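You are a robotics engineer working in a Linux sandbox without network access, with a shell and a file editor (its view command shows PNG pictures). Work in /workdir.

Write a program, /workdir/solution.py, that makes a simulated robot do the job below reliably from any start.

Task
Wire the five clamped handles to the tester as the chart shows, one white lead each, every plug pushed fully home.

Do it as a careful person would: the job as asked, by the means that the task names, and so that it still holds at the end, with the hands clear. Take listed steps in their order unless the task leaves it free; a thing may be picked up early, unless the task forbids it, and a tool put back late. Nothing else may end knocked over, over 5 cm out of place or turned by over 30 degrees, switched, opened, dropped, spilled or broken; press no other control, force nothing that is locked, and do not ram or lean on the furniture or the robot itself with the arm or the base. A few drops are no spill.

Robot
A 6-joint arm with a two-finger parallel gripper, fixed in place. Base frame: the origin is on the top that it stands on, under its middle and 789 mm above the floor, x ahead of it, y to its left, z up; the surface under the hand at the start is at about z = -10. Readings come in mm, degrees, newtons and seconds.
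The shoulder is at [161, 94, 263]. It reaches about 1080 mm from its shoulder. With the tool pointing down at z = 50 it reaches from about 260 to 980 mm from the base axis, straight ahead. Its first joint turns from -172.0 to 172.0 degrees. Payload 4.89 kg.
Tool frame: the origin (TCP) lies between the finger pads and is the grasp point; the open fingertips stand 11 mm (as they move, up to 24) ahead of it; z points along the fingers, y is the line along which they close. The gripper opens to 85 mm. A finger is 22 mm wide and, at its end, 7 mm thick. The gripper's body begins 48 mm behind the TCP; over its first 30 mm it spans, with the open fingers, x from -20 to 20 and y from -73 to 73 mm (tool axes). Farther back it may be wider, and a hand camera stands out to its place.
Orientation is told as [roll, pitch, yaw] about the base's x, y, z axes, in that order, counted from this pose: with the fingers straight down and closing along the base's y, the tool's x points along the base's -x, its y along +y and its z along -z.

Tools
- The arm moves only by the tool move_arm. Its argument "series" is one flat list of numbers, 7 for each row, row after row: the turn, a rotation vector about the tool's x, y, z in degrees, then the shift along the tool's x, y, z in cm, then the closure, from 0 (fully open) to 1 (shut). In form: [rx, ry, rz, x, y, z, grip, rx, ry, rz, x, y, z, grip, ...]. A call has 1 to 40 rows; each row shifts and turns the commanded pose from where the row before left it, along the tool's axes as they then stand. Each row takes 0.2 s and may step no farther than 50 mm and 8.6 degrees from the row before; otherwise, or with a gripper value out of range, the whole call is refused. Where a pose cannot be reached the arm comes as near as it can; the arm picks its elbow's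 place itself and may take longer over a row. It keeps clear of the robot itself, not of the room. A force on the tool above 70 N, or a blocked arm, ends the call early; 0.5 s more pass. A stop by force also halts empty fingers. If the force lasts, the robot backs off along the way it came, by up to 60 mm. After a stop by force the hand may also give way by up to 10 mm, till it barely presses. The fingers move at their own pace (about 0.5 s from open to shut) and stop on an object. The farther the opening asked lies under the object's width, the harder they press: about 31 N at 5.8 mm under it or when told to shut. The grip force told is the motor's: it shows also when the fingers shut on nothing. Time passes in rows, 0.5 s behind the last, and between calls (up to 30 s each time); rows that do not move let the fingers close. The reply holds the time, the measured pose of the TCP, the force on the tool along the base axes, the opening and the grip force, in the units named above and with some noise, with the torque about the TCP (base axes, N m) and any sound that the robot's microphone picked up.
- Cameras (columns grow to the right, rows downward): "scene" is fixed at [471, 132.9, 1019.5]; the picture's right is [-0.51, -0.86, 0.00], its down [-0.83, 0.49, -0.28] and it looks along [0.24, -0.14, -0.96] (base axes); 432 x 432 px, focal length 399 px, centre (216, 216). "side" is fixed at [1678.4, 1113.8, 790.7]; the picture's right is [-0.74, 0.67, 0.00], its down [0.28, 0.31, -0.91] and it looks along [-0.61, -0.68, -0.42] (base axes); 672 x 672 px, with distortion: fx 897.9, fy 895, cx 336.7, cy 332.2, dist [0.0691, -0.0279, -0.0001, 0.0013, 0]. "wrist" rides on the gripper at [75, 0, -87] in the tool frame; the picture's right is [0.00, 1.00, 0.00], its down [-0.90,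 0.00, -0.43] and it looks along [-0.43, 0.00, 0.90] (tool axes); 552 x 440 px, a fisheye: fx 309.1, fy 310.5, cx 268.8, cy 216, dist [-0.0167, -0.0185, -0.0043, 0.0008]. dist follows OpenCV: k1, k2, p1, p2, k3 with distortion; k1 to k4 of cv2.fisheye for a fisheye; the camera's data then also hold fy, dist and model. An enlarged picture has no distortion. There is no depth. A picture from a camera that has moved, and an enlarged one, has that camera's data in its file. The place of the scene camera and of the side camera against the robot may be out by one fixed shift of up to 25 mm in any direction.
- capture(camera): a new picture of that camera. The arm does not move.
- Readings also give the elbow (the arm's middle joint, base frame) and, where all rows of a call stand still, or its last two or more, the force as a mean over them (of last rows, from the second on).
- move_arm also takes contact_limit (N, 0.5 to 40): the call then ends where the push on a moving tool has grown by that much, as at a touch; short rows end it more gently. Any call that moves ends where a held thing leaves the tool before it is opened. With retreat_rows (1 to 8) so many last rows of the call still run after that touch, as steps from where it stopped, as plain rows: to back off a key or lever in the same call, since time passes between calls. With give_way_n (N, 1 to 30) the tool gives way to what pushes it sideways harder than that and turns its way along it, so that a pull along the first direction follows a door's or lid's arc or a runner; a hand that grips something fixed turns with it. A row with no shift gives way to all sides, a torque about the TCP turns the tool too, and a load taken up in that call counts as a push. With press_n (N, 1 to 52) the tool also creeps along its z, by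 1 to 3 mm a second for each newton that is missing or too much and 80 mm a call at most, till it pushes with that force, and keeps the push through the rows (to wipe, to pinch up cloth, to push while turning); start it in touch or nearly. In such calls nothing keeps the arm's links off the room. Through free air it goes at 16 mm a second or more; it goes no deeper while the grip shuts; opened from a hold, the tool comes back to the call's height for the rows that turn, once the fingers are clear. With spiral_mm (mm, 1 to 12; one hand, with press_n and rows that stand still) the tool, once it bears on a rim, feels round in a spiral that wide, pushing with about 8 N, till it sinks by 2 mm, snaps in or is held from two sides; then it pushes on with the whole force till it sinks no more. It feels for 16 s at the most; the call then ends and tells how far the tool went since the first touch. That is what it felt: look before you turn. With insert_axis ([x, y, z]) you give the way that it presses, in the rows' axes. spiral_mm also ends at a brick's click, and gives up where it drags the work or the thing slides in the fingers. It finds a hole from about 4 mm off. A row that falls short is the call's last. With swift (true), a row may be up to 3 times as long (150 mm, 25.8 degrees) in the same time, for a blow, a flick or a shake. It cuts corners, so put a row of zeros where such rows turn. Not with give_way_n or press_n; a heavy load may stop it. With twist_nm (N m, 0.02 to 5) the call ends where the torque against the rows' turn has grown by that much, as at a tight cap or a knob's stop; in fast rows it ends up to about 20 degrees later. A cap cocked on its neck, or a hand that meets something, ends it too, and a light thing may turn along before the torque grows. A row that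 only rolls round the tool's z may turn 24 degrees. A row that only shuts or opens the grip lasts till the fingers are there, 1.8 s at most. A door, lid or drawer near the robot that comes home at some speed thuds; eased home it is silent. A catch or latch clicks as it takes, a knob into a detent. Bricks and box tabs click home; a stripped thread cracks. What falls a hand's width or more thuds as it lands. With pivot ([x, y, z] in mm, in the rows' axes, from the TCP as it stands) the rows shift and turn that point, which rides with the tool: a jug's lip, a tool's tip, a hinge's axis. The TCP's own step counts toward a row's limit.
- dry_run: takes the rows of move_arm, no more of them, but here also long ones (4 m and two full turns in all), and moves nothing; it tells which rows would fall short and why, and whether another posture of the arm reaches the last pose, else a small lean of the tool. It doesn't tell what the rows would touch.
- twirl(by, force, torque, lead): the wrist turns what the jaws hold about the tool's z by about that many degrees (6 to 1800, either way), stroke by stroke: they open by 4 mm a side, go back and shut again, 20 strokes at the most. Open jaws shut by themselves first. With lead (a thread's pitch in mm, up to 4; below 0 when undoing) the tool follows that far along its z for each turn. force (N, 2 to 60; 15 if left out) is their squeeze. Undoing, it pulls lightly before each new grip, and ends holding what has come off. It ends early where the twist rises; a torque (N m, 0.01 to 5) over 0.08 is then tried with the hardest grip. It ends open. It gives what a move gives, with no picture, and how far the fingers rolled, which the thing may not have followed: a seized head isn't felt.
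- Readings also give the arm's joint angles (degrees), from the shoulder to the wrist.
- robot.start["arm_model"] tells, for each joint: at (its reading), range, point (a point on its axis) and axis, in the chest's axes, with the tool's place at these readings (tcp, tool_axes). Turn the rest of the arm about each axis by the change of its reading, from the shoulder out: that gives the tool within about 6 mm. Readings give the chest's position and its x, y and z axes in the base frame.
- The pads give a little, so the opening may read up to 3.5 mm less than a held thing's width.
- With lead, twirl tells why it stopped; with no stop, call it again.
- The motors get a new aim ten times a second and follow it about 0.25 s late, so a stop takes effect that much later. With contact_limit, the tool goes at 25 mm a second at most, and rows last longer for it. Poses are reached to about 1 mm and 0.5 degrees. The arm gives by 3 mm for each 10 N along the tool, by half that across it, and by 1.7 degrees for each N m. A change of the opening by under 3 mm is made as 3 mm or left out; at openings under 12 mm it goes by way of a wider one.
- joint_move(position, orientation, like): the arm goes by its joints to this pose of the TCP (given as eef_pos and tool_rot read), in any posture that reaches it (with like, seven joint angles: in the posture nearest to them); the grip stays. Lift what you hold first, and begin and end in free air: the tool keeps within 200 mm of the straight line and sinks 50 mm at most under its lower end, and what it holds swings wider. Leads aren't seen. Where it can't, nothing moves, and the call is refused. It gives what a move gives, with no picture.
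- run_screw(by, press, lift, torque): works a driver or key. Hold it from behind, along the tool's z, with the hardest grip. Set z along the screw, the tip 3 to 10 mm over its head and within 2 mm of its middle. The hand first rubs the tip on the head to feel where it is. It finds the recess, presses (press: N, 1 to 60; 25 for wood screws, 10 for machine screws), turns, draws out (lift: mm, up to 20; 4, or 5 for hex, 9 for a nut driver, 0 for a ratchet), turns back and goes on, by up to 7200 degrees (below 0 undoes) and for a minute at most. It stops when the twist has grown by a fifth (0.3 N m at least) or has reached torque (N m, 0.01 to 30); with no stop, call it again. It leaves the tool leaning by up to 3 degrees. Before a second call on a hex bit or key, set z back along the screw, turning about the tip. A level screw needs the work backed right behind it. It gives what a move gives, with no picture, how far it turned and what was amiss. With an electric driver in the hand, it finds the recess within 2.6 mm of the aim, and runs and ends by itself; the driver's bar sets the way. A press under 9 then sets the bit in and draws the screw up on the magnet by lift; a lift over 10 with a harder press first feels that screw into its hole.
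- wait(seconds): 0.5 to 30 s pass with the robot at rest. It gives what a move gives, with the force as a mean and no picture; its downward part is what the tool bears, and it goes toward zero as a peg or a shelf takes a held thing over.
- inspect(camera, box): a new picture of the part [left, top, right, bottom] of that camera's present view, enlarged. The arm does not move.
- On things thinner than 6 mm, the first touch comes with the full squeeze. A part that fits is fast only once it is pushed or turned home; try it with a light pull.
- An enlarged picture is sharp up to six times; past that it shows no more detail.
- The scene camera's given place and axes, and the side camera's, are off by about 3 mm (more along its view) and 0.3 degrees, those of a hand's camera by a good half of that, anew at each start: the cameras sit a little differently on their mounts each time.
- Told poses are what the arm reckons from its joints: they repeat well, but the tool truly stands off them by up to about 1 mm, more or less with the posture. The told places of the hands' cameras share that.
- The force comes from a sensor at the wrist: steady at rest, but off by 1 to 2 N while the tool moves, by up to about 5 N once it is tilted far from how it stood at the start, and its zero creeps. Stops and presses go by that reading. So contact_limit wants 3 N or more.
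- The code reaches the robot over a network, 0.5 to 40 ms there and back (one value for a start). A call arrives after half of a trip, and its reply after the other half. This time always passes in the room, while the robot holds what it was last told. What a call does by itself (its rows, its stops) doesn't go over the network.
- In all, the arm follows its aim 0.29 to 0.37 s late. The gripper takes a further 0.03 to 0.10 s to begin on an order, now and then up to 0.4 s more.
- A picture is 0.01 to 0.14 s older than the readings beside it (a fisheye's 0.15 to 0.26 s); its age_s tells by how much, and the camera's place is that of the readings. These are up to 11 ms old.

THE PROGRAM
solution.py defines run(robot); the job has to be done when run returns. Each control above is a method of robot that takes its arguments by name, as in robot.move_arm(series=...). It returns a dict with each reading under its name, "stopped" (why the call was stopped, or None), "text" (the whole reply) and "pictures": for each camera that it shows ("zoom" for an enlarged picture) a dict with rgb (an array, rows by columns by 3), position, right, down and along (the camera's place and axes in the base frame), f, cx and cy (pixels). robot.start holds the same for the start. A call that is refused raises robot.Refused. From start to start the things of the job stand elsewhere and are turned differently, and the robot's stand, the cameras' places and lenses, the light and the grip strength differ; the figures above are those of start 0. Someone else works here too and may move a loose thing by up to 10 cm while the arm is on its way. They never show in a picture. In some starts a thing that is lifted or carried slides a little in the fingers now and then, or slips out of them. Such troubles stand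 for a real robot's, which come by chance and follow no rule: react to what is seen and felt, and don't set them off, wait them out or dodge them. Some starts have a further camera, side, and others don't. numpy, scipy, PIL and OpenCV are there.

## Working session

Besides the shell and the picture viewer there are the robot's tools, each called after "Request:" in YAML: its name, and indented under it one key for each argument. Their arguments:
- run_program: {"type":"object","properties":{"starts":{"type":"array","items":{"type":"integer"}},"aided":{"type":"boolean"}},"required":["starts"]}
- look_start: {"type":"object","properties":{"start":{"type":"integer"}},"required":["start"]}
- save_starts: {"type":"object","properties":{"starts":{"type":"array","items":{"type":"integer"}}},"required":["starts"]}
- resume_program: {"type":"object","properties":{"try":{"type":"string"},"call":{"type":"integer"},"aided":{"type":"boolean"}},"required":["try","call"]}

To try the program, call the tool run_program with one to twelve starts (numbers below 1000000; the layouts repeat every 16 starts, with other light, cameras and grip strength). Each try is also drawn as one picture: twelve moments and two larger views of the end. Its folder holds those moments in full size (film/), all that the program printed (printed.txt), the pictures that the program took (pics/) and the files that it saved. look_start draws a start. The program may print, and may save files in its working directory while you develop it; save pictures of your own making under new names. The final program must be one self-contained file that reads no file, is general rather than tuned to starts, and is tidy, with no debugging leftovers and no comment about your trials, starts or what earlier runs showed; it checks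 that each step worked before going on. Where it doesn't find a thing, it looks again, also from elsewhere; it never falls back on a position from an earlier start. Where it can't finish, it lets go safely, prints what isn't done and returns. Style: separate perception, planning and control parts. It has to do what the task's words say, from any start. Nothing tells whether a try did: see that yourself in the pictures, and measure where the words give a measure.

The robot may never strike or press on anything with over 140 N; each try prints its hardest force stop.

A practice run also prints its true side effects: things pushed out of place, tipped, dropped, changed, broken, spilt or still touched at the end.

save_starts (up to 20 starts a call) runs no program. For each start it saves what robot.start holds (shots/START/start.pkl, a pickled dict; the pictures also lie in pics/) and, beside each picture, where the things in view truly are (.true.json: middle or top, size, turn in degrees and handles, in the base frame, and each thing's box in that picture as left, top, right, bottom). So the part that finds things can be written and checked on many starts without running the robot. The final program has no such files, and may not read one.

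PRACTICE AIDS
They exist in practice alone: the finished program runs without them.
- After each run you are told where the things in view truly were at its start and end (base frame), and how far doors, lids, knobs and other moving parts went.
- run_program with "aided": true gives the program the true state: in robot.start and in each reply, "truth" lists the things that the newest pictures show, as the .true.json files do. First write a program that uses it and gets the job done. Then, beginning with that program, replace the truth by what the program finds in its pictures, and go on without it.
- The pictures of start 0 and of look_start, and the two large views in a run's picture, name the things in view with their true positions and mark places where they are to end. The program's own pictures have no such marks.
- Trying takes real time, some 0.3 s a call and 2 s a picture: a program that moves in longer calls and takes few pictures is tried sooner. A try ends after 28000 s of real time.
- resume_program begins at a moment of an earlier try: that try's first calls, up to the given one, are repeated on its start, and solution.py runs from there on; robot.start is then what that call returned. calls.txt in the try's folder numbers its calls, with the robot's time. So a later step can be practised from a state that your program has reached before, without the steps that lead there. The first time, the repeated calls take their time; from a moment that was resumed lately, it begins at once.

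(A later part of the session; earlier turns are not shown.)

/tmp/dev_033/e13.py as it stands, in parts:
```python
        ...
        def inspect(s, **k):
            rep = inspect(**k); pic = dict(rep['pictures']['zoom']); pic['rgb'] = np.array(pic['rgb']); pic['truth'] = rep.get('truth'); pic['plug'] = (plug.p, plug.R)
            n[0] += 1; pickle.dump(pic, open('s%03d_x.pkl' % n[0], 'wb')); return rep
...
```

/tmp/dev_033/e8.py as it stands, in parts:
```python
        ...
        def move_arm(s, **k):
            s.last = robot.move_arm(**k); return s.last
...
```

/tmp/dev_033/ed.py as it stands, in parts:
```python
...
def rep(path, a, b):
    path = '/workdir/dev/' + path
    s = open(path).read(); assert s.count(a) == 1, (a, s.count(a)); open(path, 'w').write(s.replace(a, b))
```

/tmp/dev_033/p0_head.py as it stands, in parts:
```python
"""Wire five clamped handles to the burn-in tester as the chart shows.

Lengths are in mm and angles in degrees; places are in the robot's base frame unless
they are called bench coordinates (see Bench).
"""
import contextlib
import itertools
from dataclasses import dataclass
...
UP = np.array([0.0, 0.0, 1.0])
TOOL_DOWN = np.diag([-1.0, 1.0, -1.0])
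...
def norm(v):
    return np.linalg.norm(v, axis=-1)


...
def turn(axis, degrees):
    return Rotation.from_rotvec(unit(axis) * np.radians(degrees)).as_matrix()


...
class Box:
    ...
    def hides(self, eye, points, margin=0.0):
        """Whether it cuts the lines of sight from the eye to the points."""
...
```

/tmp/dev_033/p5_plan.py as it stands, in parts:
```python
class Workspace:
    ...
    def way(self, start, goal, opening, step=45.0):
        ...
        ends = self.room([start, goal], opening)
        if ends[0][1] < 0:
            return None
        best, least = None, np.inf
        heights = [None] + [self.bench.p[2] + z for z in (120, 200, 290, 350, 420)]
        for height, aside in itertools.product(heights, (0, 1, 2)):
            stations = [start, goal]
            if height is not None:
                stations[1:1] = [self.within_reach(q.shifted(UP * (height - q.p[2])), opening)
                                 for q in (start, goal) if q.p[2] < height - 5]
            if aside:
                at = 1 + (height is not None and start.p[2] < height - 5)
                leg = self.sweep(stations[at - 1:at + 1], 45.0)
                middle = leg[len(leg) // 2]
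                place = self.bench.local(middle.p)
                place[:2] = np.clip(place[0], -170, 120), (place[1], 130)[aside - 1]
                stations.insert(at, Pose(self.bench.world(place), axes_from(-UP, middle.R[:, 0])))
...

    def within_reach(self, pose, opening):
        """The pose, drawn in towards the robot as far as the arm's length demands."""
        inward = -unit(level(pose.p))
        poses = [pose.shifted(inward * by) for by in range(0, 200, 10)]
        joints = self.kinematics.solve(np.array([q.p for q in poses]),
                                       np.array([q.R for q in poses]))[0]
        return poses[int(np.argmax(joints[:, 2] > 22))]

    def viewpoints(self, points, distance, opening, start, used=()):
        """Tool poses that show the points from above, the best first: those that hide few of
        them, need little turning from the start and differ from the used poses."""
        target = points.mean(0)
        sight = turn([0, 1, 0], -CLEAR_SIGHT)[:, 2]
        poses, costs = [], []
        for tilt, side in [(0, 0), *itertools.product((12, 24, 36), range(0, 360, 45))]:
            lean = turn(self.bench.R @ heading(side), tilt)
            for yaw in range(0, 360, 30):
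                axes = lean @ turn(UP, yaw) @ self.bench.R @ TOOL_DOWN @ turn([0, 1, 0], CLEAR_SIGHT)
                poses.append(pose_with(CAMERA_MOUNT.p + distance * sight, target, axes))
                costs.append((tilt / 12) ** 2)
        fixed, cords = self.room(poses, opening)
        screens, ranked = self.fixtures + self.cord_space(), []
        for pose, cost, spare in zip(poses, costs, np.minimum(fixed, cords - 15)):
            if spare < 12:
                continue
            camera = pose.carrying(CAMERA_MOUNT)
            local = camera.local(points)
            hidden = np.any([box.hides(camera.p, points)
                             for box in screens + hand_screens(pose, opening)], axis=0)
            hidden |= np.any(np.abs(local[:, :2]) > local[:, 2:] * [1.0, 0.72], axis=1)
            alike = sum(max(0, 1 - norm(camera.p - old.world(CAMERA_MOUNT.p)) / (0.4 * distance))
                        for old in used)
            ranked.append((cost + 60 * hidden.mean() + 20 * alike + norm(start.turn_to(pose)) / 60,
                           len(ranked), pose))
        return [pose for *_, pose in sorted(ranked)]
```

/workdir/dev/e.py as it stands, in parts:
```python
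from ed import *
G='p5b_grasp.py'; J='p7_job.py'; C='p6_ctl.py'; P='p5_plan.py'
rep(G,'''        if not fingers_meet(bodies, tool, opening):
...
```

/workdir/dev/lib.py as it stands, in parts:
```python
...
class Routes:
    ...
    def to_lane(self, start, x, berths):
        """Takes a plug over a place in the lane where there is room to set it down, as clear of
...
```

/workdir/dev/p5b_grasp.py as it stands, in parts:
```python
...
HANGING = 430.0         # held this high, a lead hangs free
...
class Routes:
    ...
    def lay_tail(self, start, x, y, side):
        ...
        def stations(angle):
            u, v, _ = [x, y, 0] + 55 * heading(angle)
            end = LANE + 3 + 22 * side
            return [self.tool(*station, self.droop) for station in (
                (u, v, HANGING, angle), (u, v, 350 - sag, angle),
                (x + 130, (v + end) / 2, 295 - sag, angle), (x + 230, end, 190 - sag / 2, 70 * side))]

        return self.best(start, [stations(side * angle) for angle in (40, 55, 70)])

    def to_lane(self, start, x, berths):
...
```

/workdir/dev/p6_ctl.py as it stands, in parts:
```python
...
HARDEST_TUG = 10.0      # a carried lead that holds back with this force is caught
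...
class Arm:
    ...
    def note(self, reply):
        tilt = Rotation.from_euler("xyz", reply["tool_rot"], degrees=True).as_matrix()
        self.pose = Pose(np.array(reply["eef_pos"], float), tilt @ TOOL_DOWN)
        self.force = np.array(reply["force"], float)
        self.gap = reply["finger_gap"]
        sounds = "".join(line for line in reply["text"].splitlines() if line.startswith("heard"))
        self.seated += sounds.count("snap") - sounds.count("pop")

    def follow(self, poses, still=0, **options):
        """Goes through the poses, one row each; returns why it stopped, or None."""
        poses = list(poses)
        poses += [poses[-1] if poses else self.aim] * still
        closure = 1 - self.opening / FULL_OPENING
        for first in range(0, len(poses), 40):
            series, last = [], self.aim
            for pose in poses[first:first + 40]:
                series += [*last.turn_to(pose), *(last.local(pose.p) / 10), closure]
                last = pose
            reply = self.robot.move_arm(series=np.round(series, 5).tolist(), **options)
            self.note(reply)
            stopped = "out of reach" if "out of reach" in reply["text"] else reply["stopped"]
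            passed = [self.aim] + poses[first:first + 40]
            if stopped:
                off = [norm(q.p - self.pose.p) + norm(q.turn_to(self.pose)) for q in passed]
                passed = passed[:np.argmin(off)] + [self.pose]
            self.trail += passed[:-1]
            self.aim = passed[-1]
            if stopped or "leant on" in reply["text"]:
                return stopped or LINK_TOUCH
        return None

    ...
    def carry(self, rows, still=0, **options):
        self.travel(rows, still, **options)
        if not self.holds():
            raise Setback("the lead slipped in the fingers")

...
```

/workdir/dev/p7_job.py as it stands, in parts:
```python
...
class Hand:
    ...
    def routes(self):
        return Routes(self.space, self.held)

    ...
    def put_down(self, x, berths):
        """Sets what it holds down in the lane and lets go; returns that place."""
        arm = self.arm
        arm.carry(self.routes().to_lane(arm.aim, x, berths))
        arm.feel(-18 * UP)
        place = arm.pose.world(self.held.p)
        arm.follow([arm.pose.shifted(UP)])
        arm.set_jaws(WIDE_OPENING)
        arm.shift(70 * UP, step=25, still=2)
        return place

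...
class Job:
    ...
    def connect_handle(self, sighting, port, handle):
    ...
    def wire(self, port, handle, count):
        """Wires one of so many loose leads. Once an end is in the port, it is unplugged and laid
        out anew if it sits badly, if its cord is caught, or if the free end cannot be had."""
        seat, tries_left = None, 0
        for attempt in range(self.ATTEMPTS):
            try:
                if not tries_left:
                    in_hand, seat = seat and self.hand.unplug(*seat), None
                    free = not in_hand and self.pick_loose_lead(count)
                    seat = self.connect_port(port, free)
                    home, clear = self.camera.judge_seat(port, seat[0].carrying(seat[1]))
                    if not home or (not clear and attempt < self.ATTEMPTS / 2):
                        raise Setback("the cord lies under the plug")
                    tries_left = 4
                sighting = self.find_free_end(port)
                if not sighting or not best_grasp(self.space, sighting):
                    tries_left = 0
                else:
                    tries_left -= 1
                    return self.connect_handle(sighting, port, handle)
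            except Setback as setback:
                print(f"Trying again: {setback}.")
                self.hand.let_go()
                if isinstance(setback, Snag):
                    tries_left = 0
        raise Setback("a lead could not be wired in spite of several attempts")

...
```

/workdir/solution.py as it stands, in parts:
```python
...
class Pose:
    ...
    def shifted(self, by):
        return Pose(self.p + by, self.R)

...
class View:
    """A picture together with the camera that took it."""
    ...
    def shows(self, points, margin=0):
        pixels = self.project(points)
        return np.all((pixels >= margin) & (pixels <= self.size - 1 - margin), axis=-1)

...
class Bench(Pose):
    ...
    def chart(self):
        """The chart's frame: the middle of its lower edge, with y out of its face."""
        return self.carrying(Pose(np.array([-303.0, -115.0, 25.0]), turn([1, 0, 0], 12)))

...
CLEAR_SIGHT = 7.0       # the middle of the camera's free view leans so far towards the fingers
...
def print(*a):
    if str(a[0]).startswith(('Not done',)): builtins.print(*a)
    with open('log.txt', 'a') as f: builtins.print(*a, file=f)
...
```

View /workdir/v/a.png

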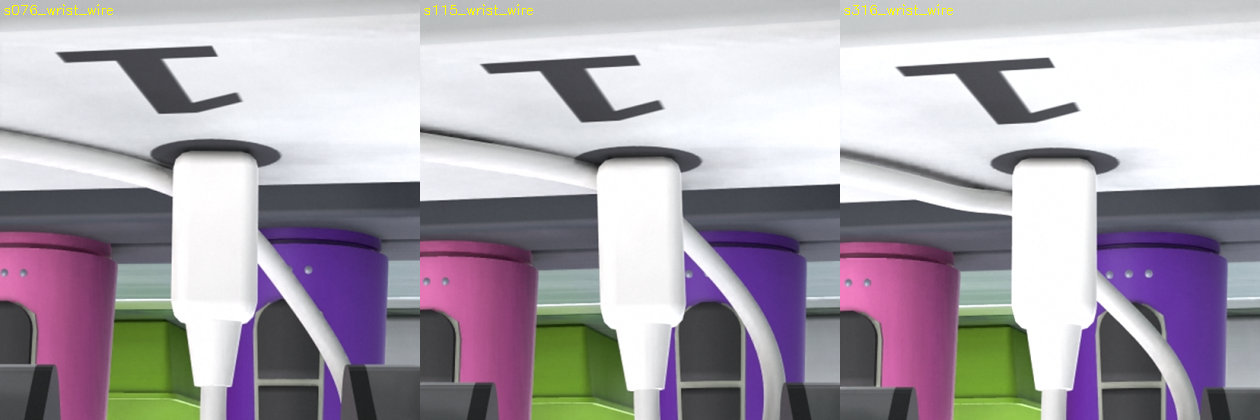

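```bash
cd /workdir && cat dev/p1_view.py dev/p2_rig.py
```

```text
# ======================================================================================
# Perception
# ======================================================================================

class View:
    """A picture together with the camera that took it."""

    def __init__(self, picture, correction=ORIGIN):
        self.rgb = np.ascontiguousarray(picture["rgb"], dtype=np.uint8)
        axes = np.column_stack([picture["right"], picture["down"], picture["along"]])
        self.told = Pose(np.array(picture["position"], float),
                         Rotation.from_matrix(axes).as_matrix())
        self.pose = self.told.carrying(correction)
        self.focal = np.array([picture["f"], picture.get("fy", picture["f"])], float)
        self.centre = np.array([picture["cx"], picture["cy"]], float) - 0.5
        self.fisheye = picture["dist"] if picture.get("model") == "fisheye" else None
        self.size = np.array(self.rgb.shape[1::-1])

    def pixels_of(self, local):
        """Pixels of points given in the camera's axes."""
        if self.fisheye is None:
            scale = 1 / np.maximum(local[..., 2], 1e-3)
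        else:
            radius = np.maximum(norm(local[..., :2]), 1e-9)
            theta = np.minimum(np.arctan2(radius, local[..., 2]), 1.4)
            bend = sum(k * theta ** (2 * i + 2) for i, k in enumerate(self.fisheye))
            scale = theta * (1 + bend) / radius
        return self.centre + self.focal * local[..., :2] * scale[..., None]

    def project(self, points):
        return self.pixels_of(self.pose.local(points))

    def shows(self, points, margin=0):
        pixels = self.project(points)
        return np.all((pixels >= margin) & (pixels <= self.size - 1 - margin), axis=-1)

    def rays(self, pixels):
        """Directions through pixels of a picture without distortion."""
        flat = (np.asarray(pixels, float) - self.centre) / self.focal
        return unit(np.concatenate([flat, np.ones_like(flat[..., :1])], -1) @ self.pose.R.T)

    def at_height(self, pixels, z):
        rays = self.rays(pixels)
        return self.pose.p + rays * (z - self.pose.p[2]) / np.minimum(rays[..., 2:], -1e-3)

    def colours(self, points):
        """The picture's colours at a two-dimensional array of points."""
        pixels = np.clip(self.project(points), -9, 9999).astype(np.float32)
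        return cv2.remap(self.rgb, pixels[..., 0], pixels[..., 1], cv2.INTER_LINEAR)


def saturation(rgb):
    rgb = np.asarray(rgb, float)
    return 1 - rgb.min(-1) / np.maximum(rgb.max(-1), 1)


# ---- sockets -------------------------------------------------------------------------

class Spot:
    """A dark, level, round spot; place and radius are those at 100 mm under the camera."""

    def __init__(self, view, place, radius):
        self.view, self.place, self.radius = view, place, radius
        self.pixel, self.ray = view.project(place), unit(place - view.pose.p)
        ring = place + 1.75 * radius * heading(np.arange(0, 360, 15))
        self.surround = np.median(view.colours(ring[None])[0], axis=0)
        self.on_white = saturation(self.surround) < 0.25 and self.surround.min() > 100
        self.on_colour = saturation(self.surround) > 0.12 and self.surround.max() > 80


def round_spots(view):
    """All dark spots that are circles when seen from straight above."""
    height = view.pose.p[2] - 100
    gain = 2
    value = cv2.resize(cv2.GaussianBlur(view.rgb.max(2), (0, 0), 0.6), None, fx=gain, fy=gain,
                       interpolation=cv2.INTER_CUBIC)
    groups = []
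    for threshold in range(50, 240, 12):
        outlines, family = cv2.findContours((value < threshold).astype(np.uint8),
                                            cv2.RETR_CCOMP, cv2.CHAIN_APPROX_NONE)
        for i, outline in enumerate(outlines):
            if family[0, i, 3] >= 0 or not 18 <= len(outline) <= 1500:
                continue
            pixels = (outline[:, 0] + 0.5) / gain - 0.5
            if view.rays(pixels[0])[2] > -0.25:
                continue
            rim = view.at_height(pixels, height)[:, :2]
            mean = rim.mean(0)
            fit = np.linalg.lstsq(np.column_stack([2 * (rim - mean), np.ones(len(rim))]),
                                  norm(rim - mean) ** 2, rcond=None)[0]
            centre = mean + fit[:2]
            radii = norm(rim - centre)
            if radii.std() > 0.075 * radii.mean() or norm(fit[:2]) > 0.3 * radii.mean():
                continue
            circle = np.append(centre, radii.mean())
            group = next((g for g in groups if norm(g[-1][:2] - centre) < 0.4 * circle[2]
                          and circle[2] < 1.4 * g[-1][2]), None)
            if group is None:
                groups.append([circle])
            else:
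                group.append(circle)
    circles = [np.median(group, axis=0) for group in groups if len(group) >= 2]
    return [Spot(view, np.array([x, y, height]), radius) for x, y, radius in circles]


def port_row(view):
    """The pixels of the straightest even row of five like spots on white, or None."""
    spots = [spot for spot in round_spots(view) if spot.on_white]
    best, best_error = None, 0.12
    places = np.array([s.place for s in spots])
    radii = np.array([s.radius for s in spots])
    for a, b in itertools.combinations(spots, 2):
        pitch, radius = norm(a.place - b.place) / 4, (a.radius + b.radius) / 2
        if not 5 < pitch / radius < 11:
            continue
        misses = norm(np.linspace(a.place, b.place, 5)[:, None] - places) / pitch
        misses[:, np.abs(np.log(radii / radius)) > 0.3] = 1
        error = misses.min(1).max()
        if error < best_error:
            best, best_error = np.array([spots[i].pixel for i in misses.argmin(1)]), error
    return best


def triangulate(spots):
    """The point nearest to the lines of sight of spots from several views."""
    across = [np.eye(3) - np.outer(spot.ray, spot.ray) for spot in spots]
    return np.linalg.solve(sum(across), sum(a @ s.view.pose.p for a, s in zip(across, spots)))


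def match_spots(spots, radius, height):
    """Groups the spots that show, in three views or more, one and the same socket of about
    this radius and height. The best groups come first."""
    eyes, rays = np.array([s.view.pose.p for s in spots]), np.array([s.ray for s in spots])
    sizes = np.array([s.radius for s in spots]) / 100
    matches = []
    for a, b in itertools.combinations(spots, 2):
        if a.view is b.view or angle_between(a.ray, b.ray) < 15:
            continue
        point = triangulate([a, b])
        misses = norm(np.cross(point - eyes, rays))
        fits = (misses < 6) & (np.abs(sizes * (eyes[:, 2] - point[2]) / radius - 1) < 0.35)
        best_of_view = {spots[i].view: i for i in np.argsort(-misses) if fits[i]}
        members = list(best_of_view.values())
        if len(members) >= 3 and abs(point[2] - height) < 50:
            matches.append((len(members) - misses[members].mean() / 6, point, members))
    groups = []
    for _, point, members in sorted(matches, key=lambda match: -match[0]):
        if all(norm(point - other) > 20 and not set(members) & set(taken)
               for other, taken in groups):
            groups.append((point, members))
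    return [[spots[i] for i in members] for _, members in groups]


# ---- the rig -------------------------------------------------------------------------

PORT_HEIGHT = 50.0
PORT_RING = 10.0        # the radius of the dark ring round a port
HANDLE_HEIGHT = 182.0
FRONT = 170.0           # how far the bench's front edge lies from the ports


class Bench(Pose):
    """Bench coordinates: the origin is on the top under the middle port, x runs along the
    ports away from the robot, y from the handles towards the bench's front edge."""

    @classmethod
    def under(cls, ports):
        middle = np.mean(ports, axis=0)
        along = unit(level(ports[0] - ports[-1]))
        return cls(middle - PORT_HEIGHT * UP, axes_from(UP, along * np.sign(along @ middle)))

    def chart(self):
        """The chart's frame: the middle of its lower edge, with y out of its face."""
        return self.carrying(Pose(np.array([-303.0, -115.0, 25.0]), turn([1, 0, 0], 12)))

    def fixtures(self):
        """What is fixed round the tester."""
        return [Box(self, (-900, -900, -60), (440, FRONT, 0)),       # top
                Box(self, (-155, -22, 0), (155, 52, 50)),            # tester
                Box(self, (-173, -4, 0), (173, 34, 6)),              # its flanges
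                Box(self, (-155, -126, 0), (155, -78, 47)),          # clamp
                Box(self, (-173, -134, 0), (173, -68, 6)),           # its flanges
                Box(self, (-136, -118, 0), (136, -86, 181)),         # handles
                Box(self.chart(), (-127, -8, -25), (127, 2, 254)),
                Box(self, (-232, -150, 0), (-200, -88, 6)),          # the chart's feet
                Box(self, (-406, -150, 0), (-374, -88, 6)),
                Box(self, (-900, -500, 0), (440, -150, 18)),         # conveyor
                Box(self, (300, -177, 0), (335, -148, 45)),          # its light barrier
                Box(self, (370, -500, 0), (440, -150, 60)),          # its end stop
                Box(self, (-690, -260, 0), (-590, -150, 1500)),      # mast beside the robot
                Box(ORIGIN, (-155, -320, 50), (155, 132, 95)),       # robot's plate
                Box(ORIGIN, (-110, -110, 0), (110, 110, 50))]        # and its foot

    def wired_places(self):
        """Where the plugs stand that are plugged in, and the gap that their cords span."""
        rows = [Box(self, (-130, y - 8, z), (130, y + 8, z + 30))
                for y, z in ((0, PORT_HEIGHT), (-102, HANDLE_HEIGHT))]
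        return rows + [Box(self, (-150, -78, 0), (150, -22, PLUG_WIDTH))]


@dataclass
class Survey:
    """The sockets, each row from left to right as read from the front, the handles' colours
    and the correction of the hand camera's mounting."""
    ports: np.ndarray
    handles: np.ndarray
    colours: np.ndarray
    correction: Pose


def survey_sockets(spots, bench):
    """Fits a Survey to the spots of several views; None if they do not settle it."""
    sightings = []
    for groups in (match_spots([s for s in spots if s.on_white], 9.0, bench.p[2] + PORT_HEIGHT),
                   match_spots([s for s in spots if s.on_colour], 3.0, bench.p[2] + HANDLE_HEIGHT)):
        sightings += sorted(groups[:5], key=lambda group: -bench.local(triangulate(group))[0])
    if len(sightings) < 10:
        return None

    def unpack(x):
        turned = Rotation.from_rotvec(x[3:6], degrees=True).as_matrix()
        return Pose(x[:3], turned), x[6:].reshape(-1, 3)

    def misses(x):
        correction, sockets = unpack(x)
        pixels = [s.view.pixels_of(s.view.told.carrying(correction).local(socket)) - s.pixel
                  for socket, group in zip(sockets, sightings) for s in group]
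        return np.concatenate([np.ravel(pixels) / 0.4, x[:3] / 2.0, x[3:6] / 0.2])

    guess = np.ravel([triangulate(group) for group in sightings])
    fit = least_squares(misses, np.concatenate([np.zeros(6), guess]), loss="soft_l1")
    correction, sockets = unpack(fit.x)
    crooked = max(norm(row - np.linspace(row[0], row[-1], 5)).max() for row in np.split(sockets, 2))
    if np.median(np.abs(fit.fun)) > 1.5 or crooked > 6:
        return None
    colours = [np.median([s.surround for s in group], axis=0) for group in sightings[5:]]
    return Survey(sockets[:5], sockets[5:], np.array(colours), correction)


def chart_colours(view, bench):
    """The colours of the chart's five swatches from port 1 down, or None."""
    x, z = np.meshgrid(np.arange(-170, 171), np.arange(290, -30, -1))
    face = view.colours(bench.chart().world(np.stack([x, 0 * x, z], axis=-1))).astype(float)
    paper = np.percentile(face[70:250, 80:260].reshape(-1, 3), 70, axis=0)
    face = cv2.GaussianBlur(face, (0, 0), 0.7) * 200 / np.maximum(paper, 1)
    white = (saturation(face) < 0.2) & (face.min(-1) > 130)
    patches, count = ndimage.label(ndimage.binary_opening(
        (saturation(face) > 0.25) & (face.max(-1) > 70), np.ones((9, 9))))
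    swatches = []
    for i in range(1, count + 1):
        patch = patches == i
        border = ndimage.maximum_filter(patch, 13) & ~ndimage.maximum_filter(patch, 5)
        if 400 < patch.sum() < 2500 and white[border].mean() > 0.6:
            swatches.append((x[patch].mean(), np.median(face[patch], axis=0) * paper / 200))
    if len(swatches) != 5 or np.ptp([across for across, _ in swatches]) > 30:
        return None
    return np.array([colour for _, colour in swatches])


def pair_by_colour(swatches, handles):
    """For each swatch, the number of the handle of its hue."""
    def hues(colours):
        return cv2.cvtColor(np.float32([colours]), cv2.COLOR_RGB2HSV)[0, :, 0]

    apart = (hues(swatches)[:, None] - hues(handles) + 180) % 360 - 180
    return linear_sum_assignment(apart ** 2)[1]
```

```bash
cd /workdir && cat dev/p3_top.py dev/p4_kin.py; cat dev/build.sh dev/ed.py
```

```text
# ---- leads on the top ----------------------------------------------------------------

# A plug's own frame lies in the middle of its body, with x along the pin.
PLUG_WIDTH = 12.0
BODY_END = 12.0
PIN_END = 21.0
CORD_WIDTH = 4.0
LIFT = 0.21             # how far a lying plug's middle rises with each degree of tilt
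STEEPEST_RISE = 22.0    # a lying plug's pin cannot rise more steeply


def plug_pattern():
    """Points round a lying plug, weighted up where it is white and down where it is not."""
    fields = [((-10, -5, 0, 5, 10), (0, 4.3), 1.0),                 # body
              ((-10, -5, 0, 5, 10), (8.5,), -0.5),                  # beside it
              ((-19, -16, 16, 19), (6,), -0.4)]                     # off its shoulders
    return np.array([(x, side * y, weight / (2 * len(xs) * len(ys)))
                     for xs, ys, weight in fields for x in xs for y in ys for side in (-1, 1)])


@dataclass(eq=False)
class Plug(Pose):
    """A plug as if it lay flat on the top."""
    cord: np.ndarray = None     # as far as it is in sight
    partner: "Plug" = None      # the plug at the cord's other end
    tilt: float = 0.0           # how steeply its pin rises

    def cord_length(self):
        return norm(np.diff(self.cord, axis=0)).sum()

    def resting(self):
        """Its true pose."""
        return Pose(self.p + LIFT * abs(self.tilt) * UP, self.R @ turn([0, 1, 0], -self.tilt))

    def note_tilt(self, tilt, eye):
        """A tilted plug stands higher, and so nearer to the eye than it seemed."""
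        ahead, _, height = self.local(eye)
        self.p, self.tilt = self.world([LIFT * abs(tilt) * ahead / height, 0, 0]), tilt


class TopMap:
    """How white each cell of a part of the top is, from 0 to 1, as seen from one place."""

    def __init__(self, views, bench, area, cell, screens):
        self.eye, self.cell = views[0].pose.p, cell
        self.frame = bench.shifted(bench.R @ [*area[0], PLUG_WIDTH / 2])
        x, y = np.meshgrid(*(np.arange(0, side, cell) for side in np.subtract(area[1], area[0])))
        self.points = self.frame.world(np.stack([x, y, 0 * x], axis=-1))
        red, shown = np.zeros(x.shape, np.float32), np.zeros(x.shape, bool)
        for view in views:
            inside = view.shows(self.points, 1)
            red[inside] = view.colours(self.points)[inside, 0]
            shown |= inside
        hidden = np.any([box.hides(self.eye, self.points[::2, ::2], 1.5) for box in screens], axis=0)
        self.seen = shown & ~hidden.repeat(2, 0).repeat(2, 1)[:x.shape[0], :x.shape[1]]
        red = cv2.GaussianBlur(red, (0, 0), 0.6)
        red[~self.seen] = np.median(red[self.seen]) if self.seen.any() else 0
        ground = ndimage.grey_opening(red, int(34 / cell))
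        peak = ndimage.maximum_filter(red, int(9 / cell))
        self.bright = (red - ground) * self.seen
        self.white = np.clip(1.25 * self.bright / np.maximum(peak - ground, 50 + ground / 2), 0, 1)

    def sample(self, image, points):
        cells = np.moveaxis(self.frame.local(points)[..., 1::-1], -1, 0) / self.cell
        return ndimage.map_coordinates(image, cells, output=float, order=1)

    def whiteness(self, points):
        return self.sample(self.white, points)

    def matches(self, places, angles, pattern):
        """A pattern's score at each place under each angle."""
        offsets = (pattern[:, :1] * heading(angles)[:, None]
                   + pattern[:, 1:2] * heading(angles + 90)[:, None])
        return self.whiteness(places[:, None, None] + offsets) @ pattern[:, 2]

    def plugs(self):
        """The plugs that lie here, each with its cord traced."""
        thickness = ndimage.distance_transform_edt(self.white > 0.5) * self.cell
        skip = int(np.ceil(0.9 / self.cell))
        places = self.points[::skip, ::skip][thickness[::skip, ::skip] > 4.8][:4000]
        angles, plugs = np.arange(0, 180, 10), []
        scores = self.matches(places, angles, plug_pattern())
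        while scores.size and scores.max() > 0.55:
            i, j = np.unravel_index(scores.argmax(), scores.shape)
            plugs.append(self.facing(self.fit_body(places[i], angles[j])))
            local = np.abs(plugs[-1].local(places))
            scores[(local[:, 0] < 22) & (local[:, 1] < 9.5)] = 0
        for plug in plugs:
            plug.cord, plug.partner = self.trace(plug, [p for p in plugs if p is not plug])
        return plugs

    def fit_body(self, place, angle):
        """Centres a rough find between the edges of the plug's body. A slanting view draws its
        outline out, most of all at the far end."""
        slant = (self.eye - place) / (self.eye - place)[2]

        def shift(starts, way, half):
            reach = np.arange(half - 2, half + 3.6 + 5 * abs(slant @ way), 0.25)
            lines = [self.whiteness(starts[:, None] + side * reach[:, None] * way)
                     for side in (1, -1)]
            ahead, behind = (0.25 * np.minimum.accumulate(line, axis=1).sum(1) for line in lines)
            usual = np.median([ahead, behind])
            return np.where(ahead + behind < 2 * usual + 0.8, (ahead - behind) / 2,
                            np.where(ahead < behind, ahead - usual, usual - behind))

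        stations = np.linspace(-8.5, 8.5, 12)
        for _ in range(4):
            along, across = heading(angle), heading(angle + 90)
            slope, aside = np.polyfit(stations, shift(place + np.outer(stations, along), across,
                                                      PLUG_WIDTH / 2), 1)
            ahead = shift(place + np.outer([-4.8, -4.4, 4.4, 4.8], across), along, BODY_END).mean()
            place, angle = place + aside * across + ahead * along, angle + np.degrees(slope)
        return Plug(place + 2.2 * (slant @ along) * along, turn(UP, angle))

    def facing(self, body):
        """Turns a fitted body the right way round: the pin is duller and thinner than the
        strain relief, and nothing goes on from it."""
        def more_behind(image, neutral, xs, ys):
            ends = body.world([[(way * x, y, 0) for x in xs for y in ys] for way in (-1, 1)])
            values = self.sample(image, ends) + neutral * (1 - self.sample(self.seen, ends))
            return np.mean(values[0] - values[1])

        full = self.sample(self.bright, body.world([(x, 0, 0) for x in range(-8, 9)])).mean()
        relief = more_behind(self.bright, 0.72 * full, range(15, 21), range(-3, 4)) / max(full, 1)
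        cord = more_behind(self.white, 0.6, range(23, 28), (-1, 0, 1))
        return body if relief + 0.35 * cord > 0 else Plug(body.p, body.R @ turn(UP, 180))

    def trace(self, plug, others):
        """Follows a plug's cord, straight over crossings, to another plug or out of sight."""
        step, bends = 3.0, np.arange(-21, 22, 3.0)
        ahead = np.arange(1, 6)
        path = [plug.world([-PIN_END, 0, 0])]
        angle = np.degrees(np.arctan2(-plug.R[1, 0], -plug.R[0, 0]))
        for _ in range(140):
            angles = angle + bends[:, None, None] + bends[:, None] * (ahead - 1)
            arcs = path[-1] + step * np.cumsum(heading(angles), axis=-2)
            white = np.mean([self.whiteness(arcs + aside * heading(angles + 90))
                             for aside in (-1.2, 0, 1.2)], axis=0)
            score = (np.minimum.accumulate(white, axis=-1).mean(-1)
                     - 0.0005 * bends[:, None] ** 2 - 0.0005 * bends ** 2)
            i, j = np.unravel_index(score.argmax(), score.shape)
            if white[i, j, 0] < 0.3:
                break
            path.append(arcs[i, j, 0])
            angle += bends[i]
            for other in others:
                if (norm(other.world([-PIN_END + 2, 0, 0]) - path[-1]) < 4
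                        and other.R[:, 0] @ heading(angle) > 0.5):
                    return np.array(path), other
        return np.array(path), None


# ---- a plug from close by ------------------------------------------------------------

def face_on(view, plug, xs, ys, z):
    """The picture resampled on a grid in the plug's frame: rows are y, columns are x."""
    x, y = np.meshgrid(xs, ys)
    return view.colours(plug.world(np.stack([x, y, z + 0 * x], axis=-1))).astype(np.float32)


def nose_up(view, plug):
    """How steeply a lying plug's pin rises, told by how its body widens towards the camera along
    the longest stretch where its edges are clean; 0 if there is none."""
    xs, ys = np.arange(-8, 8.1, 0.25), np.arange(4, 10, 0.04)
    widths = 0
    for side in (-1, 1):
        red = face_on(view, plug, xs, side * ys, 4.0)[..., 0]
        widths += ys[ndimage.gaussian_filter(np.sqrt(red), (2.5, 1), order=(1, 0)).argmin(0)]
    ahead, _, height = plug.local(view.pose.p) - 4.0 * UP
    for first, last in ((-8, 8), (-8, 5), (-5, 8), (-8, 2), (-5, 5), (-2, 8)):
        part = (first <= xs) & (xs <= last)
        slope, middle = np.polyfit(xs[part], widths[part], 1)
        if np.std((widths - slope * xs)[part]) < 0.004 * (last - first) and abs(ahead) < height:
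            tilt = float(np.degrees(np.arctan2(slope * height, middle + slope * ahead)))
            return tilt if tilt < STEEPEST_RISE else 0.0
    return 0.0


def plug_advance(view, plug):
    """How far a plug that faces the camera stands ahead of this pose along its pin, found by
    its outline; and how plain that outline is, from 0 to 1."""
    cell = 0.1
    xs, ys = np.arange(-26, 32, cell), np.arange(-10, 10, cell)
    image = face_on(view, plug, xs, ys, 4.0)
    d_x, d_y = (ndimage.gaussian_filter(image, (1.2, 1.2, 0), order=order)
                for order in ((0, 1, 0), (1, 0, 0)))
    corner = [(10 + 2 * c, 4 + 2 * s, c, s) for c, s, _ in heading(np.arange(0, 81, 10))]
    outline = corner + [(-x, y, -c, s) for x, y, c, s in corner[2:]]
    outline += [(BODY_END, y, 1, 0) for y in np.arange(0.5, 4, 0.5)]
    outline += [(x, 2.65, 0, 1) for x in np.arange(13, 18)]
    x, y, c, s = np.array(outline + [(x, -y, c, -s) for x, y, c, s in outline]).T
    ahead, aside, scale = (grid.reshape(-1, 1) for grid in np.meshgrid(
        np.arange(-10, 10, 0.1), np.arange(-1.5, 1.6, 0.1), (0.94, 0.97, 1.0, 1.03)))
    at = (np.rint((scale * y + aside - ys[0]) / cell).astype(int),
          np.rint((scale * x + ahead - xs[0]) / cell).astype(int))
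    across = norm(d_x[at] * c[:, None] + d_y[at] * s[:, None])
    along = norm(d_y[at] * c[:, None] - d_x[at] * s[:, None])
    scores = (np.maximum(across - along, 0) / (across + 3)).mean(1)
    return float(ahead[scores.argmax(), 0]), float(scores.max())


def gap_over_port(view, port, plug):
    """How far a plug's body stands off the dark ring round its port, told by how much dark shows
    under it; 0 if that is out of sight."""
    towards = unit(level(view.pose.p - port))
    upright = Pose(level(plug.p - port) + port, axes_from(towards, -UP))
    cell, ys = 0.1, np.arange(-4, 4.1, 0.5)
    image = face_on(view, upright, np.arange(-8, 9, cell), ys, 4.0).mean(-1)
    darkest, usual = np.percentile(image, [1, 50])
    dark = ndimage.binary_closing(image < min(0.65 * darkest + 0.35 * usual, 0.7 * usual),
                                  np.ones((1, 7)))
    depth, _, distance = upright.local(view.pose.p)
    widths = np.array([cell * np.sum(ndimage.label(row)[0] == 1) for row in dark])
    gaps = widths + (np.sqrt(PORT_RING ** 2 - ys ** 2) - 4.4) * depth / distance
    return max(float(np.percentile(gaps, 75)), 0.0)


def ring_width(view, port):
    """How wide the dark ring round a plugged port shows. A cord that lies against the plug's foot
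    hides a part of it, or widens it with its shadow."""
    upright, cell = Pose(port, axes_from(level(view.pose.p - port), -UP)), 0.1
    image = face_on(view, upright, np.arange(-8, 9, cell), np.arange(-15, 15, cell), 0.0).mean(-1)
    darkest, usual = np.percentile(image[60:-60, 50:130], [2, 75])
    patches = ndimage.label(image < min(0.6 * darkest + 0.4 * usual, 0.7 * usual))[0]
    ring = patches == 1 + np.bincount(patches[60:-60, 60:110].ravel(), minlength=2)[1:].argmax()
    return cell * len(np.trim_zeros(ring.sum(1) * cell > 0.3))

# ======================================================================================
# Planning
# ======================================================================================

FINGER_TIP = 23.5
CAMERA_MOUNT = Pose(np.array([75.0, 0.0, -87.0]), axes_from([-0.4294, 0, 0.9031], [0, 1, 0]))
CLEAR_SIGHT = 7.0       # the middle of the camera's free view leans so far towards the fingers


def hand_balls(opening):
    """Balls (x, y, z, radius; tool axes) that cover the hand, but for the fingers' ends."""
    half = opening / 2
    back = np.interp(opening, [25, 55, 85], [0, 3, 12])
    pairs = [(x, half + 6, z - back, 8) for x in (-5, 5) for z in (4, -8)]
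    pairs += [(0, half + 8, -26 - back, 16), (0, half + 22, -34 - back, 14),
              (0, half / 2 + 38, -53 - back, 15), (0, half / 4 + 52, -73 - back, 15)]
    middle = [(0, 0, -76, 28), (0, 0, -102, 40), (0, 0, -130, 42), (0, 0, -160, 42),
              (0, 0, -190, 44), (-40, 0, -106, 25), (82, 0, -103, 20), (55, 0, -120, 14)]
    return np.array(pairs + [(x, -y, z, r) for x, y, z, r in pairs] + middle, float)


def hand_screens(tool, opening):
    """Boxes round what the hand's camera sees of the hand itself."""
    half = opening / 2
    parts = [((-12, half, -20), (12, half + 8, FINGER_TIP)),
             ((-20, half, -80), (20, half + 20, -12)), ((-20, half, -80), (20, 73, -30)),
             ((-20, 0, -80), (20, half, -48))]
    return [Box(tool, low, high) for low, high in parts] + [
        Box(tool, (low[0], -high[1], low[2]), (high[0], -low[1], high[2])) for low, high in parts]


def looking(eye, target, down):
    """The tool's pose that aims its camera from the eye at the target."""
    along = unit(target - eye)
    return Pose(eye, axes_from(along, np.cross(down, along))).carrying(CAMERA_MOUNT.inverse())


class Kinematics:
    """The arm's geometry, in the elbow-up posture that it starts in."""

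    def __init__(self, reading):
        model = reading["arm_model"]
        point, axis = np.array(model["point"]), np.array(model["axis"])
        self.root = point[0] + reading["chest position"]
        sides = (point - point[0]) @ axis[1]
        flat = point - np.outer(sides, axis[1])
        self.upper_side, self.fore_side, self.wrist_side = sides[[1, 3, 6]]
        self.upper, self.fore = norm(flat[3] - flat[1]), norm(flat[4] - flat[3])
        self.neck = abs((point[6] - point[5]) @ axis[5])
        self.hand = abs((model["tcp"] - point[5]) @ axis[6])
        self.limits = np.delete(np.array(model["range"]), 2, axis=0)

    def solve(self, places, axes):
        """For many tool poses: the joint angles, and balls round the wrist, round the forearm,
        and round the upper arm and its foot."""
        x_tool, y_tool, z_tool = axes.transpose(2, 0, 1)
        wrist = places - self.hand * z_tool
        x, y, _ = (wrist - self.root).T
        swing = np.arctan2(y, x) - np.arcsin(np.minimum(self.wrist_side / np.hypot(x, y), 1))
        out = np.column_stack([np.cos(swing), np.sin(swing), 0 * swing])
        left = np.column_stack([-np.sin(swing), np.cos(swing), 0 * swing])
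        pitch = np.arctan2(-(z_tool * out).sum(1), -z_tool[:, 2])
        neck = out * np.cos(pitch)[:, None] - np.outer(np.sin(pitch), UP)
        corner = wrist - self.neck * neck
        far, high = ((corner - self.root) * out).sum(1), corner[:, 2] - self.root[2]
        bend = np.arccos(np.clip((far ** 2 + high ** 2 - self.upper ** 2 - self.fore ** 2)
                                 / (2 * self.upper * self.fore), -1, 1))
        lift = np.arctan2(far, high) - np.arctan2(self.fore * np.sin(bend),
                                                  self.upper + self.fore * np.cos(bend))
        joints = np.degrees(np.column_stack([
            swing, lift, bend, lift + bend - pitch,
            np.arccos(np.clip((z_tool * left).sum(1), -1, 1)),
            np.arctan2((y_tool * neck).sum(1), -(x_tool * neck).sum(1))]))
        elbow = self.root + self.upper * (out * np.sin(lift)[:, None] + np.outer(np.cos(lift), UP))
        fore_end = corner - (self.wrist_side - self.fore_side) * left
        shoulder = self.root + self.upper_side * left

        def chain(*links):
            return np.concatenate([
                np.pad(np.linspace(a, b, count, axis=1), ((0, 0), (0, 0), (0, 1)),
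                       constant_values=radius) for a, b, count, radius in links], axis=1)

        wrist_balls = chain((wrist + 25 * z_tool, wrist - 25 * z_tool, 2, 46),
                            (wrist - 40 * neck, corner - 25 * neck, 3, 46),
                            (corner - 45 * left, fore_end - 25 * left, 4, 46))
        forearm_balls = chain((fore_end, elbow, 13, 57))
        trunk_balls = chain((shoulder, elbow + self.upper_side * left, 9, 56),
                            (self.root + 0 * left, shoulder + 15 * left, 4, 70),
                            (self.root + 0 * left, self.root + 0 * left - 140 * UP, 3, 76))
        return joints, wrist_balls, forearm_balls, trunk_balls


#!/bin/bash
cd /workdir; cat dev/p[0-9]*.py > dev/lib.py; cat dev/lib.py "$@" > solution.py; python3 -m py_compile solution.py
def sub(path, a, b, new):
    path = '/workdir/dev/' + path
    s = open(path).read(); i = s.index(a); j = s.index(b, i) if b else len(s)
    open(path, 'w').write(s[:i] + new + s[j:])
def rep(path, a, b):
    path = '/workdir/dev/' + path
    s = open(path).read(); assert s.count(a) == 1, (a, s.count(a)); open(path, 'w').write(s.replace(a, b))
```

```bash
cd /workdir && cat > dev/e_tidy.py <<'EOF'
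from ed import *
rep('p7_job.py', """        arm.carry(self.routes().to_lane(arm.aim, x, berths))
""", """        arm.carry(self.routes().to_lane(arm.aim, x, berths), contact_limit=HARDEST_TUG)
""")
rep('p6_ctl.py', """            reply = self.robot.move_arm(series=np.round(series, 5).tolist(), **options)
            self.note(reply)
""", """            try:
                reply = self.robot.move_arm(series=np.round(series, 5).tolist(), **options)
            except self.robot.Refused as refusal:
                return f"the move was refused ({refusal})"
            self.note(reply)
""")
EOF
cd dev && python3 e_tidy.py && cd .. && dev/build.sh && awk 'length>100 {print FILENAME": "FNR": "length": "$0}' dev/p[0-9]*.py
```

```text
dev/p3_top.py: 54: 101:         hidden = np.any([box.hides(self.eye, self.points[::2, ::2], 1.5) for box in screens], axis=0)
dev/p5_plan.py: 129: 101:                 axes = lean @ turn(UP, yaw) @ self.bench.R @ TOOL_DOWN @ turn([0, 1, 0], CLEAR_SIGHT)
dev/p5b_grasp.py: 234: 102:                 (x + 130, (v + end) / 2, 295 - sag, angle), (x + 230, end, 190 - sag / 2, 70 * side))]
dev/p6_ctl.py: 136: 103:         start, end = np.argmax(norm(places - places[0]) > 8), np.argmax(norm(places - places[-1]) < 15)
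dev/p6_ctl.py: 168: 101:         return View(self.robot.inspect(camera="wrist", box=box)["pictures"]["zoom"], self.correction)
```

```bash
cd /workdir && cat > dev/e_tidy2.py <<'EOF'
from ed import *
rep('p3_top.py', """        hidden = np.any([box.hides(self.eye, self.points[::2, ::2], 1.5) for box in screens], axis=0)
""", """        coarse = self.points[::2, ::2]
        hidden = np.any([box.hides(self.eye, coarse, 1.5) for box in screens], axis=0)
""")
rep('p5_plan.py', """        sight = turn([0, 1, 0], -CLEAR_SIGHT)[:, 2]
""", """        sight = turn([0, 1, 0], -CLEAR_SIGHT)[:, 2]
        overhead = self.bench.R @ TOOL_DOWN @ turn([0, 1, 0], CLEAR_SIGHT)
""")
rep('p5_plan.py', """                axes = lean @ turn(UP, yaw) @ self.bench.R @ TOOL_DOWN @ turn([0, 1, 0], CLEAR_SIGHT)
""", """                axes = lean @ turn(UP, yaw) @ overhead
""")
rep('p5b_grasp.py', """                (u, v, HANGING, angle), (u, v, 350 - sag, angle),
                (x + 130, (v + end) / 2, 295 - sag, angle), (x + 230, end, 190 - sag / 2, 70 * side))]
""", """                (u, v, HANGING, angle),
                (u, v, 350 - sag, angle),
                (x + 130, (v + end) / 2, 295 - sag, angle),
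                (x + 230, end, 190 - sag / 2, 70 * side))]
""")
rep('p6_ctl.py', """        start, end = np.argmax(norm(places - places[0]) > 8), np.argmax(norm(places - places[-1]) < 15)
""", """        start = np.argmax(norm(places - places[0]) > 8)
        end = np.argmax(norm(places - places[-1]) < 15)
""")
rep('p6_ctl.py', """        return View(self.robot.inspect(camera="wrist", box=box)["pictures"]["zoom"], self.correction)
""", """        reply = self.robot.inspect(camera="wrist", box=box)
        return View(reply["pictures"]["zoom"], self.correction)
""")
rep('p7_job.py', """                    return self.connect_handle(sighting, port, handle)
""", """                    self.connect_handle(sighting, port, handle)
                    return
""")
rep('p0_head.py', '''"""Wire five clamped handles to the burn-in tester as the chart shows.

Lengths''', '''"""Wire five clamped handles to the burn-in tester as the chart shows.

The hand's camera measures the sockets and reads the chart. Then each lead in turn is lifted,
laid out straight in front of the tester, and plugged in: first into its port, then, by its free
end, into its handle. A plug counts as home once it has been heard to snap.

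Lengths''')
import glob
parts = sorted(glob.glob('/workdir/dev/p[0-9]*.py'))
for f in parts:
    s = open(f).read().strip('\n')
    open(f, 'w').write(s + ('\n' if f == parts[-1] else '\n\n\n'))
EOF
cd dev && python3 e_tidy2.py && cd .. && dev/build.sh && awk 'length>100' solution.py | wc -l; grep -n " $" solution.py | wc -l; python3 - <<'EOF'
import ast,re
src=open('/workdir/solution.py').read()
tree=ast.parse(src)
names=[]
for n in ast.walk(tree):
    if isinstance(n,(ast.FunctionDef,ast.ClassDef)): names.append(n.name)
for n in tree.body:
    if isinstance(n,ast.Assign):
        for t in n.targets: names.append(t.id)
    if isinstance(n,(ast.Import,ast.ImportFrom)):
        for a in n.names: names.append(a.asname or a.name)
for nm in sorted(set(names)):
    if len(re.findall(r'\b'+nm+r'\b',src))<2 and not nm.startswith('__'): print('unused',nm)
# unused locals / args
for fn in ast.walk(tree):
    if isinstance(fn,ast.FunctionDef):
        st={n.id for n in ast.walk(fn) if isinstance(n,ast.Name) and isinstance(n.ctx,ast.Store)}|{a.arg for a in fn.args.args}
        ld={n.id for n in ast.walk(fn) if isinstance(n,ast.Name) and isinstance(n.ctx,ast.Load)}
        u=st-ld-{'_','self','cls'}
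        if u: print(fn.name,u)
print(len(src.splitlines()))
print([l for l in src.splitlines() if re.search(r'trial|start \d|run \d|debug|TODO|open\(|pickle',l)])
EOF
```

```text
0
0
unused run
within_reach {'opening'}
1767
[]
```

```bash
cd /workdir && cat > dev/e_tidy3.py <<'EOF'
from ed import *
rep('p5_plan.py', "self.within_reach(q.shifted(UP * (height - q.p[2])), opening)", "self.within_reach(q.shifted(UP * (height - q.p[2])))")
rep('p5_plan.py', "def within_reach(self, pose, opening):", "def within_reach(self, pose):")
EOF
cd dev && python3 e_tidy3.py && cd .. && dev/build.sh && cp solution.py /tmp/final_a.py && rm -rf /tmp/dev_035 && cp -r dev /tmp/dev_035 && md5sum solution.py && tail -5 solution.py
```

```text
133408e25e73eb2637379dc7d30af2ed  solution.py
        print(f"Not done: ports {unwired} are not wired, because {setback}.")
    if job:
        job.withdraw()
    if not unwired and arm.seated < 10:
        print("Not done: a plug was heard to come out again.")
```

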